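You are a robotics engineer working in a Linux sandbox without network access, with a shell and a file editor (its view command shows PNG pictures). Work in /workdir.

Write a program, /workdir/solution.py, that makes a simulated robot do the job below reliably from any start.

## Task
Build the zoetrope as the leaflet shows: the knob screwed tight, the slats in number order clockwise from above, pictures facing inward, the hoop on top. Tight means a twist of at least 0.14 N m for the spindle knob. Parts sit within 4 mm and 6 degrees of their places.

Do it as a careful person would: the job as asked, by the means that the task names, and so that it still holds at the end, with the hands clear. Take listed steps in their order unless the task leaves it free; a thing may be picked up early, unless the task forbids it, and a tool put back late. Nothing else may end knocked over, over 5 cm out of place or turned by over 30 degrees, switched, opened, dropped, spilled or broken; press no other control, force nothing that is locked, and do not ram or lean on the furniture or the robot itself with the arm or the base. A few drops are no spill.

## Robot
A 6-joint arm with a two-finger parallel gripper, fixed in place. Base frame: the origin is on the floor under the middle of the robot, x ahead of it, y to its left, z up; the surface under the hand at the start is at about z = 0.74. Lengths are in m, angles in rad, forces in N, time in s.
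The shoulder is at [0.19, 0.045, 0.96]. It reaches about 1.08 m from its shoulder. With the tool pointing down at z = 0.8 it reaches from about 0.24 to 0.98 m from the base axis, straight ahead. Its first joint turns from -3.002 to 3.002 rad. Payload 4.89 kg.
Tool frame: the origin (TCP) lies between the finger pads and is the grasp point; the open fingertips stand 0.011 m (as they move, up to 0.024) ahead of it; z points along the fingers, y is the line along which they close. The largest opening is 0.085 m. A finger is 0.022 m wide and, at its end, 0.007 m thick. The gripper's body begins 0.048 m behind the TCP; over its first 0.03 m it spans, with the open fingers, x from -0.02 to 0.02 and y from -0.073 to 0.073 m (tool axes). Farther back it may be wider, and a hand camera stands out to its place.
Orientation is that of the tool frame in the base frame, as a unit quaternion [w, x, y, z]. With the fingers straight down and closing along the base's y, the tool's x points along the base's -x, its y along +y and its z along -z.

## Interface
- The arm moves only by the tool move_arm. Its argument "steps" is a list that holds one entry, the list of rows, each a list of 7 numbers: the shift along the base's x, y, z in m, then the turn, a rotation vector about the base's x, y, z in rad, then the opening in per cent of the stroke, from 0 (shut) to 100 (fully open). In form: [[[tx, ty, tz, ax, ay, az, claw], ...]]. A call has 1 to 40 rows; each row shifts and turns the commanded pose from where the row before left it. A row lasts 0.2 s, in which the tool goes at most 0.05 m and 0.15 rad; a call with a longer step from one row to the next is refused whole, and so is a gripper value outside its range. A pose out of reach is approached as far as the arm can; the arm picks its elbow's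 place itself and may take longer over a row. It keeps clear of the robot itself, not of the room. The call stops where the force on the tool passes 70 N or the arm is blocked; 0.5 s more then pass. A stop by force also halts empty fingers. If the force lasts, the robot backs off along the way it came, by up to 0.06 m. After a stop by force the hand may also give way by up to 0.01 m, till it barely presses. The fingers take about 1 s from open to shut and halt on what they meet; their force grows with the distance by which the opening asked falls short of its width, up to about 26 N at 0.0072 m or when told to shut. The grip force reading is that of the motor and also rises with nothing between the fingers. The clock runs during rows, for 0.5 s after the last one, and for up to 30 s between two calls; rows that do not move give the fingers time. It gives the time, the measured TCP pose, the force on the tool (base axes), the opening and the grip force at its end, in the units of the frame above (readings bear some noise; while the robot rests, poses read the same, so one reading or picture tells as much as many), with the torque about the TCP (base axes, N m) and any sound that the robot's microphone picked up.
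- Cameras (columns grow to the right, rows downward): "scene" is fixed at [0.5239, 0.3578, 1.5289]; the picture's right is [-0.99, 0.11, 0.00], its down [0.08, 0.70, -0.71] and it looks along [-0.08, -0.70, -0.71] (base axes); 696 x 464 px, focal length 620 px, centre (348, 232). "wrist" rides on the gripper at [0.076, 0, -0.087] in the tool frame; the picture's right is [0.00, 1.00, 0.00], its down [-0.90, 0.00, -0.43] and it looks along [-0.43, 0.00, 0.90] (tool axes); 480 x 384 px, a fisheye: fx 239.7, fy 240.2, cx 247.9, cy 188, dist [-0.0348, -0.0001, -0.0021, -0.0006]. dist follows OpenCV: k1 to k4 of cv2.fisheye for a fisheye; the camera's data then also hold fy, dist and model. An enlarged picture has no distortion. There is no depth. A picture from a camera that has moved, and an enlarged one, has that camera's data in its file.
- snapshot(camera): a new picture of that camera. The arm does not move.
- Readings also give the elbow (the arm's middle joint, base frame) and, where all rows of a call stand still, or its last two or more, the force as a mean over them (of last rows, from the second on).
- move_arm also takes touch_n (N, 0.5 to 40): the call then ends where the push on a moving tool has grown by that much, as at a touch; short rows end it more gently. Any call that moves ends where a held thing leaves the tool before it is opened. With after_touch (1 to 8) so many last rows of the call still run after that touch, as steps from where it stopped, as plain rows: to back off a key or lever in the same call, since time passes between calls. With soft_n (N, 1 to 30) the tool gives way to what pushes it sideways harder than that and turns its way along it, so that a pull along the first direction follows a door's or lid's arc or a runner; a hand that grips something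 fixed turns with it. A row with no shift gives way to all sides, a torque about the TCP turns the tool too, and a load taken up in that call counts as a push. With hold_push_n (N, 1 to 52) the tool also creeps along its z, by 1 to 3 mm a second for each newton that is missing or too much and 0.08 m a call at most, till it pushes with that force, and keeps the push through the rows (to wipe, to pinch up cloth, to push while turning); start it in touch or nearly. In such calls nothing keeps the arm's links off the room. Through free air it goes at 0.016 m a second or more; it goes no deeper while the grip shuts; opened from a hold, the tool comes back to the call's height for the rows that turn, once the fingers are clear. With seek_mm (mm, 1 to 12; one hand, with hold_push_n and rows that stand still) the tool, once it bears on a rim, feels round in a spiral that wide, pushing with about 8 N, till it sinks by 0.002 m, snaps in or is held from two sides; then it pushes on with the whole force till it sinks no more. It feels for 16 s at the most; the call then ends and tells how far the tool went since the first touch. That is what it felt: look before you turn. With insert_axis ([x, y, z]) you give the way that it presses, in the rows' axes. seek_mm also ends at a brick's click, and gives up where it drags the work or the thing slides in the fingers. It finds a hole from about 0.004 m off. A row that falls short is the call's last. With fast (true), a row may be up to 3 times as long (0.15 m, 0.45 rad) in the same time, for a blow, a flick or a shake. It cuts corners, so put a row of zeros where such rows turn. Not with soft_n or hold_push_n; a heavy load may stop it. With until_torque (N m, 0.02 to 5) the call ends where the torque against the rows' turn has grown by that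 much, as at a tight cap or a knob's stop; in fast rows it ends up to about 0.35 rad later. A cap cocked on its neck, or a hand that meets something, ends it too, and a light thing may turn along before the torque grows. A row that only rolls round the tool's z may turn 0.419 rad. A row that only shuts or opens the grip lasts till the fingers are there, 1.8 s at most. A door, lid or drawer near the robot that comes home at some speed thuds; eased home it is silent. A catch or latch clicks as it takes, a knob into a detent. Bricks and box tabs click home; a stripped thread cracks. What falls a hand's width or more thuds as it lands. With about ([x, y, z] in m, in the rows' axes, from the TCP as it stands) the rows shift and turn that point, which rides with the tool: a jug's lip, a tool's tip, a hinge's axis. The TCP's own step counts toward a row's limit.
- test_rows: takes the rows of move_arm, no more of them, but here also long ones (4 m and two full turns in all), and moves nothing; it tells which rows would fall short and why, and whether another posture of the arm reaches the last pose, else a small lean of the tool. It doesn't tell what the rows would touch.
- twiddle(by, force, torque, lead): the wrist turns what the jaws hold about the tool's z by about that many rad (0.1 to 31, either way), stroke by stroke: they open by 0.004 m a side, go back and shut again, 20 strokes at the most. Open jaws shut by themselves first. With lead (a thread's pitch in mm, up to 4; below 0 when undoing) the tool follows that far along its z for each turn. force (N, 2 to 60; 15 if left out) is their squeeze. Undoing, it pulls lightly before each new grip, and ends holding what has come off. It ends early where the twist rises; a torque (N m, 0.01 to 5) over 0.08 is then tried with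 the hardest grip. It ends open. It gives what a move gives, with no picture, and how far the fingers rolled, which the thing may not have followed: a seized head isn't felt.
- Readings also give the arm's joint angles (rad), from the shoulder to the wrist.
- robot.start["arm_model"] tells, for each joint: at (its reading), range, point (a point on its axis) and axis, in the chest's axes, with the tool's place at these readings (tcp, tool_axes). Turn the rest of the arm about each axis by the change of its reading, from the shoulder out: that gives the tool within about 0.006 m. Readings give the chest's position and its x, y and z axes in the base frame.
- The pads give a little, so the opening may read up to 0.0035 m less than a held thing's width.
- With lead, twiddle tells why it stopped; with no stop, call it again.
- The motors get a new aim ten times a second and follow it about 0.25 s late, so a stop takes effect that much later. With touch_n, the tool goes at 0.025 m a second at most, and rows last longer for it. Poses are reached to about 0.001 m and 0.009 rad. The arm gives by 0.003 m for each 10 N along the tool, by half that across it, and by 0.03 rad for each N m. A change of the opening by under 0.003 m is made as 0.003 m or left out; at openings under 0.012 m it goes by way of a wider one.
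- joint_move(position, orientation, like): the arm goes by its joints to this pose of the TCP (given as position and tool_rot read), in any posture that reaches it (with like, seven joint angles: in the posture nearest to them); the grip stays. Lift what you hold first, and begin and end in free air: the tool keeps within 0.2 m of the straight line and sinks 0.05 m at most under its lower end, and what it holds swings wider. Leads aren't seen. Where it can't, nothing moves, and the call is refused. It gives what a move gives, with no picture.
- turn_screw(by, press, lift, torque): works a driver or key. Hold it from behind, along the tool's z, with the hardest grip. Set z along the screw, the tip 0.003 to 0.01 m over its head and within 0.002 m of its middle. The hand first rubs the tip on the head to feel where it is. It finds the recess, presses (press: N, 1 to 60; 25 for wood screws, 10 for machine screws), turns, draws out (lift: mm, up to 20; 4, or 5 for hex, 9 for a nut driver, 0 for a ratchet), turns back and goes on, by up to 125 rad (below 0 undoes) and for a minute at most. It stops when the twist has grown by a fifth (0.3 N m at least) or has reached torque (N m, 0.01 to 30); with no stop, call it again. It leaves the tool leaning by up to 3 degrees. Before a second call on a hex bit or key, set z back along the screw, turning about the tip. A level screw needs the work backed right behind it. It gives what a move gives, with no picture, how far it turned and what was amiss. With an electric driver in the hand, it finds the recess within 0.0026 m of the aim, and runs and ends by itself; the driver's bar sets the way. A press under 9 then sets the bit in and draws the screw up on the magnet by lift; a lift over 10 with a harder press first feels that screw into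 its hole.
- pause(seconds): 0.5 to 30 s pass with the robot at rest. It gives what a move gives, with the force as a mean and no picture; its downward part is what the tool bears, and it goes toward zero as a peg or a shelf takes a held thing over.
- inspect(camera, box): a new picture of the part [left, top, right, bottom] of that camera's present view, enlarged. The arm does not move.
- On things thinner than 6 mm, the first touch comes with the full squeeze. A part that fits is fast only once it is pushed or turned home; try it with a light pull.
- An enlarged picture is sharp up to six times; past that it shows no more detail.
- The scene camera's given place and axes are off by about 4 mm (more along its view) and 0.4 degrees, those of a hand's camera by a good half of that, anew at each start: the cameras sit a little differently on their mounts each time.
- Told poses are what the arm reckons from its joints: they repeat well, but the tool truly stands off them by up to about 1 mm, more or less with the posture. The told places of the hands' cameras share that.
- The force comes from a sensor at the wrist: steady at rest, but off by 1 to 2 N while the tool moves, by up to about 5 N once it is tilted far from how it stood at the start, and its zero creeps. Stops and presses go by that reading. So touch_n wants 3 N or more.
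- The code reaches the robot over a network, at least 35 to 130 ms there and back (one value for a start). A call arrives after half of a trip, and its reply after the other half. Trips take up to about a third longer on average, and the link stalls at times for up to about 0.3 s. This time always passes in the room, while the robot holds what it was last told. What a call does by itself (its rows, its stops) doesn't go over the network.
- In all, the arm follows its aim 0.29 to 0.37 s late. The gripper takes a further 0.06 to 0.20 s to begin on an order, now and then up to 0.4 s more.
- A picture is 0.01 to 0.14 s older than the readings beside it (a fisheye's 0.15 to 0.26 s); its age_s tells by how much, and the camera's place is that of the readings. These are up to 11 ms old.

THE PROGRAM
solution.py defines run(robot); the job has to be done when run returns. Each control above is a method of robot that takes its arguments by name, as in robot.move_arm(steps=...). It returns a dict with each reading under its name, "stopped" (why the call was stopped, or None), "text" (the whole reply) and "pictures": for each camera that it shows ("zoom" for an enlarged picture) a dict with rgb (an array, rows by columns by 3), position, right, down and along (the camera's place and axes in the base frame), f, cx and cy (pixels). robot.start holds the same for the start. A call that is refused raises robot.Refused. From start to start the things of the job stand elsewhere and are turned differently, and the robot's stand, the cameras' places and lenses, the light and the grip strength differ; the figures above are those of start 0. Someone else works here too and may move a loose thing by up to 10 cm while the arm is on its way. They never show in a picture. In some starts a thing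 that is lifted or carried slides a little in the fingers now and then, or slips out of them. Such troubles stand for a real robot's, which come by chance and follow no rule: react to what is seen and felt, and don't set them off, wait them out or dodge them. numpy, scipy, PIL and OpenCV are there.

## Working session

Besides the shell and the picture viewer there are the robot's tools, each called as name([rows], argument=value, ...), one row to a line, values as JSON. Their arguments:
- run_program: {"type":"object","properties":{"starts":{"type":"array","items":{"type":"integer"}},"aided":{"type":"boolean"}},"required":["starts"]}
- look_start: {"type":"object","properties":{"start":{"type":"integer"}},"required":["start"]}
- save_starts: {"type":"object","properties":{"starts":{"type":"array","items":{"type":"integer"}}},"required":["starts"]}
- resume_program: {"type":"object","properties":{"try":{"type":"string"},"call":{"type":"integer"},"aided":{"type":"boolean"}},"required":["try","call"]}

Start 0 reads:
clock: 0.0
position: [0.3784, -0.5046, 0.9922]
tool_rot: [0.0, 0.0, 1.0, 0.0]
contact_force: [0.0, 0.0, 0.0]
wrist_torque: [0.0, 0.0, 0.0]
gripper_width: 0.0851
finger_force: 0.0
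joint angles: [-1.234, 0.271, 0.0, 1.653, 1.923, 1.571, -1.236]
elbow: [0.1041, -0.1051, 1.37]
chest position: [-0.0002, 0.0, 0.9601]
chest axes: [[1.0, 0.0, 0.0], [0.0, 1.0, 0.0], [0.0, 0.0, 1.0]]
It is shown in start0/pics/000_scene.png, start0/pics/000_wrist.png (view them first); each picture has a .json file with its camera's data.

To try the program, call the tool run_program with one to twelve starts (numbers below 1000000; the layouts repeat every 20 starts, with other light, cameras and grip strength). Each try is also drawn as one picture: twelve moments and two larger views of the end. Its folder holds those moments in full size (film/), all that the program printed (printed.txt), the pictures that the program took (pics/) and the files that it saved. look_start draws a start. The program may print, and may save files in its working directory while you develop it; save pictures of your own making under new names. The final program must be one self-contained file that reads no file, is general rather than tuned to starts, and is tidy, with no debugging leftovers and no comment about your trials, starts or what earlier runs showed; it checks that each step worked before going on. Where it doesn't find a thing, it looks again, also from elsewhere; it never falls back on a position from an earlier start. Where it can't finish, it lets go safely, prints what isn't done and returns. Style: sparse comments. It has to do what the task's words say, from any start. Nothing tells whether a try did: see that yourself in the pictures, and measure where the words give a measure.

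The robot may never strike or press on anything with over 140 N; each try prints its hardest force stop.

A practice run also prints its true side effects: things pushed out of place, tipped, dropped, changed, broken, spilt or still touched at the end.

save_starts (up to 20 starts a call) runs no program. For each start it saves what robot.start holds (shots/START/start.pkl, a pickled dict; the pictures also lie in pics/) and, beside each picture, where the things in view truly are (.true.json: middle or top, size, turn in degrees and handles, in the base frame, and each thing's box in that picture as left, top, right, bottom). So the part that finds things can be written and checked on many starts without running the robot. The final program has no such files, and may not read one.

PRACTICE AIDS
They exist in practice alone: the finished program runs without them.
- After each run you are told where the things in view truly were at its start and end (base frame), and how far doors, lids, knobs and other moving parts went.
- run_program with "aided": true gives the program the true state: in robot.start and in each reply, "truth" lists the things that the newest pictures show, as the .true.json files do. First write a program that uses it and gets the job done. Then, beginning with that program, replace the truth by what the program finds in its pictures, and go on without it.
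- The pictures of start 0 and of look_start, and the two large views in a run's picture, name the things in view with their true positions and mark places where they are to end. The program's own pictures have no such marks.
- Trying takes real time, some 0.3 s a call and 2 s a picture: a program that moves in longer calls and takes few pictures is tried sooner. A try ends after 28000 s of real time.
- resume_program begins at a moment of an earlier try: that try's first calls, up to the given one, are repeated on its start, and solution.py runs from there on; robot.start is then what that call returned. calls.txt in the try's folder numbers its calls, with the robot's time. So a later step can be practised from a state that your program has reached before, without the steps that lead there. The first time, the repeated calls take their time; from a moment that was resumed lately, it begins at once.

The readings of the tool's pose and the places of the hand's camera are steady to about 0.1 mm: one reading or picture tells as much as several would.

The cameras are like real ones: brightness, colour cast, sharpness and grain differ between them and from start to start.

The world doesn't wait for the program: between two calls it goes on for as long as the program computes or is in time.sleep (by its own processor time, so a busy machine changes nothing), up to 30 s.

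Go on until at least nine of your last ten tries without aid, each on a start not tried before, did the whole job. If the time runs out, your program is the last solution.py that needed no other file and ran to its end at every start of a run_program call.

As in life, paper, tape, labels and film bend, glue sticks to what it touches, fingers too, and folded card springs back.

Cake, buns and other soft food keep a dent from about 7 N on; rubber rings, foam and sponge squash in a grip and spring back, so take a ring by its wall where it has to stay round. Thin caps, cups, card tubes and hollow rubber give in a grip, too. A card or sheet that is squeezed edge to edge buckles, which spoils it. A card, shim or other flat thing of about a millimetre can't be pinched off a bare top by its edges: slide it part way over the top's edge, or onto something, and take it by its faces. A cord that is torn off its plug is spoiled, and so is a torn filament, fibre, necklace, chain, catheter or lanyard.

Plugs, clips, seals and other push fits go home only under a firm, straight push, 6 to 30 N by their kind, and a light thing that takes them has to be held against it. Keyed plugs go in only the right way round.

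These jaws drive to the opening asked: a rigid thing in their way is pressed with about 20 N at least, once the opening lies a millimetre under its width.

```bash
cd /workdir; ls -laR . | head -50; cat start0/pics/*.json; python3 --version; nproc; free -g
```

```text
.:
total 16
drwxr-xr-x  4 agent agent 4096 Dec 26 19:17 .
drwxr-xr-x 22 root  root  4096 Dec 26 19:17 ..
drwxr-xr-x  2 agent agent 4096 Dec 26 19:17 pics
drwxr-xr-x  3 agent agent 4096 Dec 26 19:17 start0

./pics:
total 8
drwxr-xr-x 2 agent agent 4096 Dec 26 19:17 .
drwxr-xr-x 4 agent agent 4096 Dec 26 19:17 ..

./start0:
total 12
drwxr-xr-x 3 agent agent 4096 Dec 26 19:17 .
drwxr-xr-x 4 agent agent 4096 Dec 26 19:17 ..
drwxr-xr-x 2 agent agent 4096 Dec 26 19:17 pics

./start0/pics:
total 764
drwxr-xr-x 2 agent agent   4096 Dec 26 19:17 .
drwxr-xr-x 3 agent agent   4096 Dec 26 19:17 ..
-rw-r--r-- 1 agent agent    197 Jan  1  1970 000_scene.json
-rw-r--r-- 1 agent agent 480353 Jan  1  1970 000_scene.png
-rw-r--r-- 1 agent agent    273 Jan  1  1970 000_wrist.json
-rw-r--r-- 1 agent agent 280529 Jan  1  1970 000_wrist.png
{"position": [0.5239, 0.3578, 1.5289], "right": [-0.9937, 0.1121, 0.0], "down": [0.0795, 0.7047, -0.7051], "along": [-0.079, -0.7006, -0.7091], "f": 620.2, "cx": 348.0, "cy": 232.0, "age_s": 0.116}{"position": [0.3033, -0.5042, 1.078], "right": [-0.001, 1.0, 0.0017], "down": [0.9023, 0.0002, 0.4311], "along": [0.4311, 0.0019, -0.9023], "f": 239.7, "cx": 247.9, "cy": 188.0, "fy": 240.2, "dist": [-0.0348, -0.0001, -0.0021, -0.0006], "model": "fisheye", "age_s": 0.185}Python 3.13.15
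2
               total        used        free      shared  buff/cache   available
Mem:               3           0           3           0           0           3
Swap:              0           0           0
```

View /workdir/start0/pics/000_scene.png

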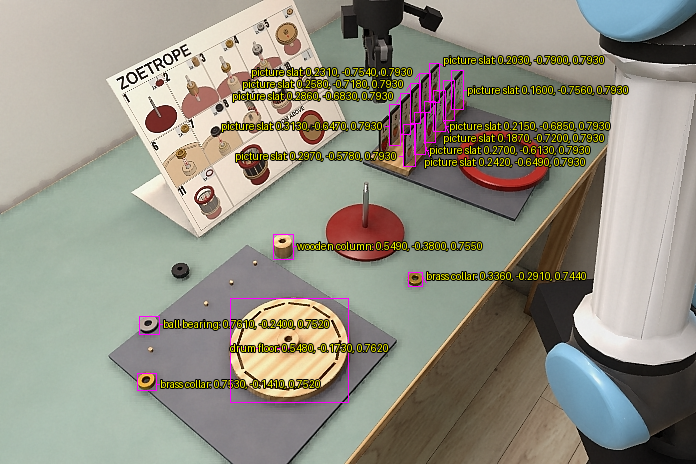

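View /workdir/start0/pics/000_wrist.png

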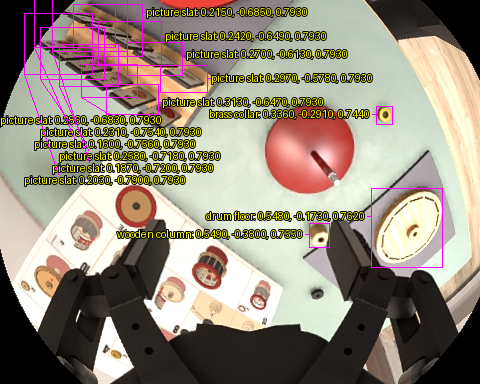

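save_starts(starts=[0,1,2,3,4,5,6,7,8,9,10,11,12,13,14,15,16,17,18,19])

```text
shots/0: start.pkl, pics/000_scene.true.json, pics/000_wrist.true.json
shots/1: start.pkl, pics/000_scene.true.json, pics/000_wrist.true.json
shots/2: start.pkl, pics/000_scene.true.json, pics/000_wrist.true.json
shots/3: start.pkl, pics/000_scene.true.json, pics/000_wrist.true.json
shots/4: start.pkl, pics/000_scene.true.json, pics/000_wrist.true.json
shots/5: start.pkl, pics/000_scene.true.json, pics/000_wrist.true.json
shots/6: start.pkl, pics/000_scene.true.json, pics/000_wrist.true.json
shots/7: start.pkl, pics/000_scene.true.json, pics/000_wrist.true.json
shots/8: start.pkl, pics/000_scene.true.json, pics/000_wrist.true.json
shots/9: start.pkl, pics/000_scene.true.json, pics/000_wrist.true.json
shots/10: start.pkl, pics/000_scene.true.json, pics/000_wrist.true.json
shots/11: start.pkl, pics/000_scene.true.json, pics/000_wrist.true.json
shots/12: start.pkl, pics/000_scene.true.json, pics/000_wrist.true.json
shots/13: start.pkl, pics/000_scene.true.json, pics/000_wrist.true.json
shots/14: start.pkl, pics/000_scene.true.json, pics/000_wrist.true.json
shots/15: start.pkl, pics/000_scene.true.json, pics/000_wrist.true.json
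shots/16: start.pkl, pics/000_scene.true.json, pics/000_wrist.true.json
shots/17: start.pkl, pics/000_scene.true.json, pics/000_wrist.true.json
shots/18: start.pkl, pics/000_scene.true.json, pics/000_wrist.true.json
shots/19: start.pkl, pics/000_scene.true.json, pics/000_wrist.true.json
```

look_start(start=1)

```text
clock: 0.0
position: [0.4571, -0.1318, 1.0646]
tool_rot: [0.0, 0.0, 1.0, 0.0]
contact_force: [0.0, 0.0, 0.0]
wrist_torque: [0.0, 0.0, 0.0]
gripper_width: 0.085
finger_force: 0.1
joint angles: [-0.646, -0.213, 0.0, 1.958, 1.747, 1.571, -0.646]
elbow: [-0.007, 0.0591, 1.3751]
chest position: [-0.0, 0.0001, 0.9599]
chest axes: [[1.0, 0.0, 0.0], [0.0, 1.0, 0.0], [0.0, 0.0, 1.0]]
pictures: runs/002_start1/pics/000_scene.png, runs/002_start1/pics/000_wrist.png
```

```bash
cd /workdir; ls -R shots/0 runs; python3 -c "
import json,pickle
for n in ['scene','wrist']:
    d=json.load(open(f'shots/0/pics/000_{n}.true.json'))
    print(n, type(d))
    if isinstance(d,list):
        for x in d: print(x)
    else: print(json.dumps(d,indent=0))
s=pickle.load(open('shots/0/start.pkl','rb'))
for k,v in s.items():
    if k!='pictures': print(k,':',v)
print({k:{a:(b if a!='rgb' else b.shape) for a,b in v.items()} for k,v in s['pictures'].items()})
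"; pip list 2>/dev/null
```

```text
runs:
002_start1

runs/002_start1:
pics

runs/002_start1/pics:
000_scene.json
000_scene.png
000_wrist.json
000_wrist.png

shots/0:
pics
start.pkl

shots/0/pics:
000_scene.json
000_scene.png
000_scene.true.json
000_wrist.json
000_wrist.png
000_wrist.true.json
scene <class 'dict'>
{
"time_s": 0.0,
"things": [
{
"name": "wooden column",
"centre": [
0.549,
-0.38,
0.755
],
"size": [
0.032,
0.032,
0.03
],
"yaw": -127.0,
"tilt": 0,
"foot_top_z": [
0.74,
0.77
],
"box": [
273,
234,
293,
259
]
},
{
"name": "brass collar",
"centre": [
0.753,
-0.141,
0.752
],
"size": [
0.024,
0.024,
0.008
],
"yaw": -176.0,
"tilt": 0,
"foot_top_z": [
0.748,
0.756
],
"box": [
137,
373,
156,
390
]
},
{
"name": "ball bearing",
"centre": [
0.761,
-0.24,
0.752
],
"size": [
0.028,
0.028,
0.009
],
"yaw": 136.0,
"tilt": 0,
"foot_top_z": [
0.748,
0.757
],
"box": [
139,
316,
159,
334
]
},
{
"name": "drum floor",
"centre": [
0.548,
-0.173,
0.762
],
"size": [
0.174,
0.174,
0.029
],
"yaw": -135.0,
"tilt": 0,
"foot_top_z": [
0.748,
0.777
],
"box": [
230,
298,
348,
402
]
},
{
"name": "brass collar",
"centre": [
0.336,
-0.291,
0.744
],
"size": [
0.024,
0.024,
0.008
],
"yaw": -70.0,
"tilt": 0,
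"foot_top_z": [
0.74,
0.748
],
"box": [
408,
272,
422,
286
]
},
{
"name": "picture slat",
"centre": [
0.286,
-0.683,
0.793
],
"size": [
0.034,
0.004,
0.09
],
"yaw": -128.0,
"tilt": 2,
"foot_top_z": [
0.748,
0.838
],
"box": [
400,
93,
410,
134
]
},
{
"name": "picture slat",
"centre": [
0.27,
-0.613,
0.793
],
"size": [
0.034,
0.004,
0.09
],
"yaw": -128.0,
"tilt": 2,
"foot_top_z": [
0.748,
0.838
],
"box": [
414,
112,
425,
154
]
},
{
"name": "picture slat",
"centre": [
0.231,
-0.754,
0.793
],
"size": [
0.034,
0.004,
0.09
],
"yaw": -128.0,
"tilt": 2,
"foot_top_z": [
0.748,
0.838
],
"box": [
419,
73,
430,
112
]
},
{
"name": "picture slat",
"centre": [
0.16,
-0.756,
0.793
],
"size": [
0.034,
0.004,
0.09
],
"yaw": -128.0,
"tilt": 2,
"foot_top_z": [
0.748,
0.838
],
"box": [
451,
70,
463,
109
]
},
{
"name": "picture slat",
"centre": [
0.215,
-0.685,
0.793
],
"size": [
0.034,
0.004,
0.09
],
"yaw": -128.0,
"tilt": 2,
"foot_top_z": [
0.748,
0.838
],
"box": [
433,
90,
445,
131
]
},
{
"name": "picture slat",
"centre": [
0.258,
-0.718,
0.793
],
"size": [
0.034,
0.004,
0.09
],
"yaw": -128.0,
"tilt": 2,
"foot_top_z": [
0.748,
0.838
],
"box": [
410,
83,
420,
123
]
},
{
"name": "picture slat",
"centre": [
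0.297,
-0.578,
0.793
],
"size": [
0.034,
0.004,
0.09
],
"yaw": -128.0,
"tilt": 2,
"foot_top_z": [
0.748,
0.838
],
"box": [
403,
124,
415,
166
]
},
{
"name": "picture slat",
"centre": [
0.313,
-0.647,
0.793
],
"size": [
0.034,
0.004,
0.09
],
"yaw": -128.0,
"tilt": 2,
"foot_top_z": [
0.748,
0.838
],
"box": [
389,
104,
400,
145
]
},
{
"name": "picture slat",
"centre": [
0.187,
-0.72,
0.793
],
"size": [
0.034,
0.004,
0.09
],
"yaw": -128.0,
"tilt": 2,
"foot_top_z": [
0.748,
0.838
],
"box": [
443,
80,
454,
120
]
},
{
"name": "picture slat",
"centre": [
0.203,
-0.79,
0.793
],
"size": [
0.034,
0.004,
0.09
],
"yaw": -128.0,
"tilt": 2,
"foot_top_z": [
0.748,
0.838
],
"box": [
429,
63,
439,
102
]
},
{
"name": "picture slat",
"centre": [
0.242,
-0.649,
0.793
],
"size": [
0.034,
0.004,
0.09
],
"yaw": -128.0,
"tilt": 2,
"foot_top_z": [
0.748,
0.838
],
"box": [
424,
101,
435,
142
]
}
]
}
wrist <class 'dict'>
{
"time_s": 0.0,
"things": [
{
"name": "wooden column",
"centre": [
0.549,
-0.38,
0.755
],
"size": [
0.032,
0.032,
0.03
],
"yaw": -127.0,
"tilt": 0,
"foot_top_z": [
0.74,
0.77
],
"box": [
309,
223,
329,
247
]
},
{
"name": "brass collar",
"centre": [
0.753,
-0.141,
0.752
],
"size": [
0.024,
0.024,
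0.008
],
"yaw": -176.0,
"tilt": 0,
"foot_top_z": [
0.748,
0.756
]
},
{
"name": "ball bearing",
"centre": [
0.761,
-0.24,
0.752
],
"size": [
0.028,
0.028,
0.009
],
"yaw": 136.0,
"tilt": 0,
"foot_top_z": [
0.748,
0.757
]
},
{
"name": "drum floor",
"centre": [
0.548,
-0.173,
0.762
],
"size": [
0.174,
0.174,
0.029
],
"yaw": -135.0,
"tilt": 0,
"foot_top_z": [
0.748,
0.777
],
"box": [
371,
188,
442,
267
]
},
{
"name": "brass collar",
"centre": [
0.336,
-0.291,
0.744
],
"size": [
0.024,
0.024,
0.008
],
"yaw": -70.0,
"tilt": 0,
"foot_top_z": [
0.74,
0.748
],
"box": [
376,
106,
392,
124
]
},
{
"name": "picture slat",
"centre": [
0.286,
-0.683,
0.793
],
"size": [
0.034,
0.004,
0.09
],
"yaw": -128.0,
"tilt": 2,
"foot_top_z": [
0.748,
0.838
],
"box": [
81,
64,
137,
97
]
},
{
"name": "picture slat",
"centre": [
0.27,
-0.613,
0.793
],
"size": [
0.034,
0.004,
0.09
],
"yaw": -128.0,
"tilt": 2,
"foot_top_z": [
0.748,
0.838
],
"box": [
127,
42,
182,
75
]
},
{
"name": "picture slat",
"centre": [
0.231,
-0.754,
0.793
],
"size": [
0.034,
0.004,
0.09
],
"yaw": -128.0,
"tilt": 2,
"foot_top_z": [
0.748,
0.838
],
"box": [
40,
27,
104,
79
]
},
{
"name": "picture slat",
"centre": [
0.16,
-0.756,
0.793
],
"size": [
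0.034,
0.004,
0.09
],
"yaw": -128.0,
"tilt": 2,
"foot_top_z": [
0.748,
0.838
],
"box": [
34,
-23,
115,
47
]
},
{
"name": "picture slat",
"centre": [
0.215,
-0.685,
0.793
],
"size": [
0.034,
0.004,
0.09
],
"yaw": -128.0,
"tilt": 2,
"foot_top_z": [
0.748,
0.838
],
"box": [
73,
4,
142,
56
]
},
{
"name": "picture slat",
"centre": [
0.258,
-0.718,
0.793
],
"size": [
0.034,
0.004,
0.09
],
"yaw": -128.0,
"tilt": 2,
"foot_top_z": [
0.748,
0.838
],
"box": [
59,
44,
118,
86
]
},
{
"name": "picture slat",
"centre": [
0.297,
-0.578,
0.793
],
"size": [
0.034,
0.004,
0.09
],
"yaw": -128.0,
"tilt": 2,
"foot_top_z": [
0.748,
0.838
],
"box": [
160,
65,
207,
92
]
},
{
"name": "picture slat",
"centre": [
0.313,
-0.647,
0.793
],
"size": [
0.034,
0.004,
0.09
],
"yaw": -128.0,
"tilt": 2,
"foot_top_z": [
0.748,
0.838
],
"box": [
106,
84,
158,
114
]
},
{
"name": "picture slat",
"centre": [
0.187,
-0.72,
0.793
],
"size": [
0.034,
0.004,
0.09
],
"yaw": -128.0,
"tilt": 2,
"foot_top_z": [
0.748,
0.838
],
"box": [
52,
-10,
127,
51
]
},
{
"name": "picture slat",
"centre": [
0.203,
-0.79,
0.793
],
"size": [
0.034,
0.004,
0.09
],
"yaw": -128.0,
"tilt": 2,
"foot_top_z": [
0.748,
0.838
],
"box": [
24,
13,
92,
74
]
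},
{
"name": "picture slat",
"centre": [
0.242,
-0.649,
0.793
],
"size": [
0.034,
0.004,
0.09
],
"yaw": -128.0,
"tilt": 2,
"foot_top_z": [
0.748,
0.838
],
"box": [
98,
21,
161,
65
]
}
]
}
stopped : None
text : clock: 0.0
position: [0.3784, -0.5046, 0.9922]
tool_rot: [0.0, 0.0, 1.0, 0.0]
contact_force: [0.0, 0.0, 0.0]
wrist_torque: [0.0, 0.0, 0.0]
gripper_width: 0.0851
finger_force: 0.0
joint angles: [-1.234, 0.271, 0.0, 1.653, 1.923, 1.571, -1.236]
elbow: [0.1041, -0.1051, 1.37]
chest position: [-0.0002, 0.0, 0.9601]
chest axes: [[1.0, 0.0, 0.0], [0.0, 1.0, 0.0], [0.0, 0.0, 1.0]]
clock : 0.0
position : [0.3784, -0.5046, 0.9922]
tool_rot : [0.0, 0.0, 1.0, 0.0]
contact_force : [0.0, 0.0, 0.0]
wrist_torque : [0.0, 0.0, 0.0]
gripper_width : 0.0851
finger_force : 0.0
joint angles : [-1.234, 0.271, 0.0, 1.653, 1.923, 1.571, -1.236]
elbow : [0.1041, -0.1051, 1.37]
chest position : [-0.0002, 0.0, 0.9601]
chest axes : [[1.0, 0.0, 0.0], [0.0, 1.0, 0.0], [0.0, 0.0, 1.0]]
arm_model : {'at': [-1.23465, 0.27035, 0.0, 1.65283, 1.923, 1.56992, -1.23517], 'range': [[-2.96706, 2.96706], [-1.65806, 1.95477], [0.0, 0.0], [0.03491, 2.86234], [-1.15192, 4.76475], [-2.96706, 2.96706], [-3.05433, 3.05433]], 'point': [[0.06, 0.0, 0.0], [0.1903, 0.0455, 0.0], [0.1903, 0.0455, 0.0], [0.1041, -0.1049, 0.4096], [0.2254, -0.4522, 0.2742], [0.3453, -0.4103, 0.2742], [0.3783, -0.5047, 0.1742]], 'axis': [[0.0, 0.0, 1.0], [0.9441, 0.3298, 0.0], [0.0, 0.0, 0.0], [0.9441, 0.3298, 0.0], [-0.9441, -0.3298, 0.0], [-0.3298, 0.9441, 0.0003], [0.0007, 0.0006, -1.0]], 'slides': [False, False, False, False, False, False, False], 'tcp': [0.3784, -0.5046, 0.0321], 'tool_axes': [[-1.0, -0.0004, -0.0007], [-0.0004, 1.0, 0.0006], [0.0007, 0.0006, -1.0]]}
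{'scene': {'position': array([0.5239, 0.3578, 1.5289]), 'right': array([-0.9937,  0.1121,  0.    ]), 'down': array([ 0.0795,  0.7047, -0.7051]), 'along': array([-0.079 , -0.7006, -0.7091]), 'f': 620.2, 'cx': 348.0, 'cy': 232.0, 'age_s': 0.116, 'rgb': (464, 696, 3)}, 'wrist': {'position': array([ 0.3033, -0.5042,  1.078 ]), 'right': array([-0.001 ,  1.    ,  0.0017]), 'down': array([9.023e-01, 2.000e-04, 4.311e-01]), 'along': array([ 0.4311,  0.0019, -0.9023]), 'f': 239.7, 'cx': 247.9, 'cy': 188.0, 'fy': 240.2, 'dist': array([-0.0348, -0.0001, -0.0021, -0.0006]), 'model': 'fisheye', 'age_s': 0.185, 'rgb': (384, 480, 3)}}
```

View /workdir/runs/002_start1/pics/000_scene.png

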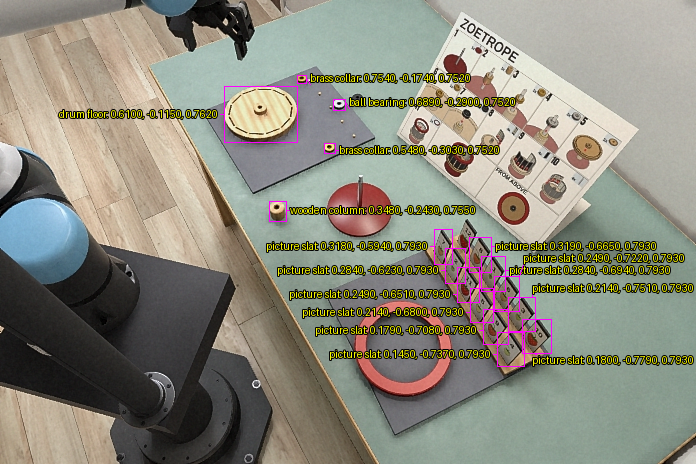

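```bash
cd /workdir; mkdir -p tmp; cat > tmp/mont.py <<'E'
import cv2,numpy as np,pickle
for g in range(4):
    ims=[]
    for s in range(g*5,g*5+5):
        im=cv2.imread(f'shots/{s}/pics/000_scene.png'); cv2.putText(im,str(s),(10,30),0,1,(0,0,255),2); ims.append(im)
    ims.append(np.zeros_like(ims[0]))
    cv2.imwrite(f'tmp/m{g}.png',np.vstack([np.hstack(ims[i:i+2]) for i in (0,2,4)]))
for s in range(20):
    d=pickle.load(open(f'shots/{s}/start.pkl','rb'))
    p=d['pictures']['scene']
    print(s,d['position'],d['tool_rot'],p['position'],p['along'],p['f'],p['rgb'].shape,d['chest position'], d['pictures']['wrist']['f'], d['arm_model']['point'][1])
E
python3 tmp/mont.py
```

```text
0 [0.3784, -0.5046, 0.9922] [0.0, 0.0, 1.0, 0.0] [0.5239 0.3578 1.5289] [-0.079  -0.7006 -0.7091] 620.2 (464, 696, 3) [-0.0002, 0.0, 0.9601] 239.7 [0.1903, 0.0455, 0.0]
1 [0.4571, -0.1318, 1.0646] [0.0, 0.0, 1.0, 0.0] [-0.2086 -0.5367  1.6546] [ 0.5148  0.129  -0.8476] 508.2 (464, 696, 3) [-0.0, 0.0001, 0.9599] 239.7 [0.1431, 0.1101, 0.0]
2 [0.4086, -0.4061, 1.0516] [0.0, 0.0, 1.0, 0.0] [ 0.1453 -0.0176  2.1837] [ 0.1347 -0.271  -0.9531] 637.4 (464, 696, 3) [0.0001, -0.0, 0.9599] 239.7 [0.1839, 0.0608, 0.0]
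3 [0.5654, -0.2937, 1.0438] [-0.001, 0.0, 1.0, 0.001] [-0.2705 -0.6619  1.6842] [ 0.5352  0.1078 -0.8378] 476.7 (464, 696, 3) [-0.0001, -0.0001, 0.96] 239.7 [0.1549, 0.1002, 0.0]
4 [0.1152, -0.4543, 1.0827] [0.0, 0.0, 1.0, 0.0] [0.5913 0.0464 1.615 ] [-0.3149 -0.539  -0.7812] 410.1 (464, 696, 3) [0.0001, -0.0, 0.96] 239.7 [0.1959, -0.0242, 0.0]
5 [0.3615, -0.2399, 1.0383] [0.0, 0.0, 1.0, 0.0] [-0.4035 -0.6098  1.6937] [ 0.607   0.0799 -0.7907] 430.1 (464, 696, 3) [0.0, 0.0001, 0.96] 239.7 [0.1781, 0.0713, 0.0]
6 [-0.0568, -0.5863, 1.0901] [0.0, 0.0, 1.0, 0.0] [0.5603 0.2803 1.621 ] [-0.0968 -0.665  -0.7406] 481.6 (464, 696, 3) [-0.0, 0.0001, 0.9599] 239.7 [0.1859, -0.0566, 0.0]
7 [-0.015, -0.4907, 1.036] [0.0, 0.001, 1.0, 0.0] [0.6536 0.3039 1.3758] [-0.28   -0.7539 -0.5944] 441.2 (464, 696, 3) [-0.0001, 0.0, 0.96] 239.7 [0.1858, -0.0568, 0.0]
8 [0.3836, -0.3923, 0.9866] [0.001, 0.001, 1.0, -0.001] [-0.4815 -0.3372  1.4993] [ 0.7162 -0.1193 -0.6876] 578.3 (464, 696, 3) [-0.0001, 0.0001, 0.9599] 239.7 [0.1858, 0.0566, 0.0]
9 [0.0704, -0.4667, 1.0577] [0.0, 0.0, 1.0, 0.0] [0.8987 0.8433 1.7969] [-0.3563 -0.7648 -0.5367] 637.4 (464, 696, 3) [0.0001, 0.0001, 0.9599] 239.7 [0.193, -0.0367, 0.0]
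10 [0.2121, -0.4052, 1.0422] [0.0, 0.0, 1.0, 0.0] [0.6172 0.0909 1.6092] [-0.2896 -0.5808 -0.7608] 438.7 (464, 696, 3) [0.0001, -0.0, 0.96] 239.7 [0.1979, 0.0061, 0.0]
11 [0.5405, 0.1481, 1.0715] [0.0, -0.001, 1.0, 0.001] [ 0.2537 -0.6927  1.6101] [ 0.3848  0.4885 -0.7831] 542.5 (464, 696, 3) [0.0001, -0.0, 0.9602] 239.7 [0.0562, 0.1379, 0.0]
12 [0.5052, -0.306, 1.0523] [0.0, 0.0, 1.0, 0.0] [-0.4333 -0.4888  1.5524] [ 0.695  -0.1011 -0.7118] 585.2 (464, 696, 3) [0.0, -0.0, 0.96] 239.7 [0.164, 0.0908, 0.0]
13 [0.3905, -0.2827, 1.0605] [-0.001, 0.001, 1.0, 0.001] [0.6015 0.7025 1.5426] [-0.118  -0.8487 -0.5156] 637.4 (464, 696, 3) [0.0003, -0.0001, 0.96] 239.7 [0.1776, 0.0722, 0.0]
14 [0.3931, -0.2736, 1.0779] [0.0, -0.001, 1.0, 0.0] [0.5293 0.6238 1.5591] [-0.1611 -0.8167 -0.5541] 637.4 (464, 696, 3) [-0.0001, -0.0, 0.96] 239.7 [0.1764, 0.0741, 0.0]
15 [0.4578, -0.3889, 1.025] [0.0, 0.0, 1.0, 0.0] [-0.287  -0.6322  1.687 ] [ 0.5117  0.1104 -0.8521] 433.1 (464, 696, 3) [-0.0001, -0.0, 0.96] 239.7 [0.1774, 0.0725, 0.0]
16 [0.1591, -0.613, 1.0458] [0.0, 0.0, 1.0, 0.0] [0.6416 0.3312 1.4624] [-0.2456 -0.7358 -0.6311] 522.5 (464, 696, 3) [0.0001, 0.0001, 0.96] 239.7 [0.1978, -0.008, 0.0]
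17 [-0.0397, -0.5589, 1.0128] [0.0, 0.001, 1.0, 0.0] [0.5798 0.3648 1.4365] [-0.1553 -0.8048 -0.5729] 553.3 (464, 696, 3) [-0.0, -0.0002, 0.96] 239.7 [0.1863, -0.0555, 0.0]
18 [0.0351, -0.5724, 1.0401] [0.0, 0.001, 1.0, 0.0] [0.7184 0.2541 1.4839] [-0.3563 -0.6507 -0.6705] 434.4 (464, 696, 3) [0.0002, 0.0, 0.9602] 239.7 [0.1927, -0.038, 0.0]
19 [0.0726, -0.61, 1.0469] [0.001, 0.001, 1.0, 0.0] [0.5492 0.1045 1.6632] [-0.0916 -0.5215 -0.8483] 397.0 (464, 696, 3) [-0.0, 0.0, 0.9602] 239.7 [0.1952, -0.0276, 0.0]
```

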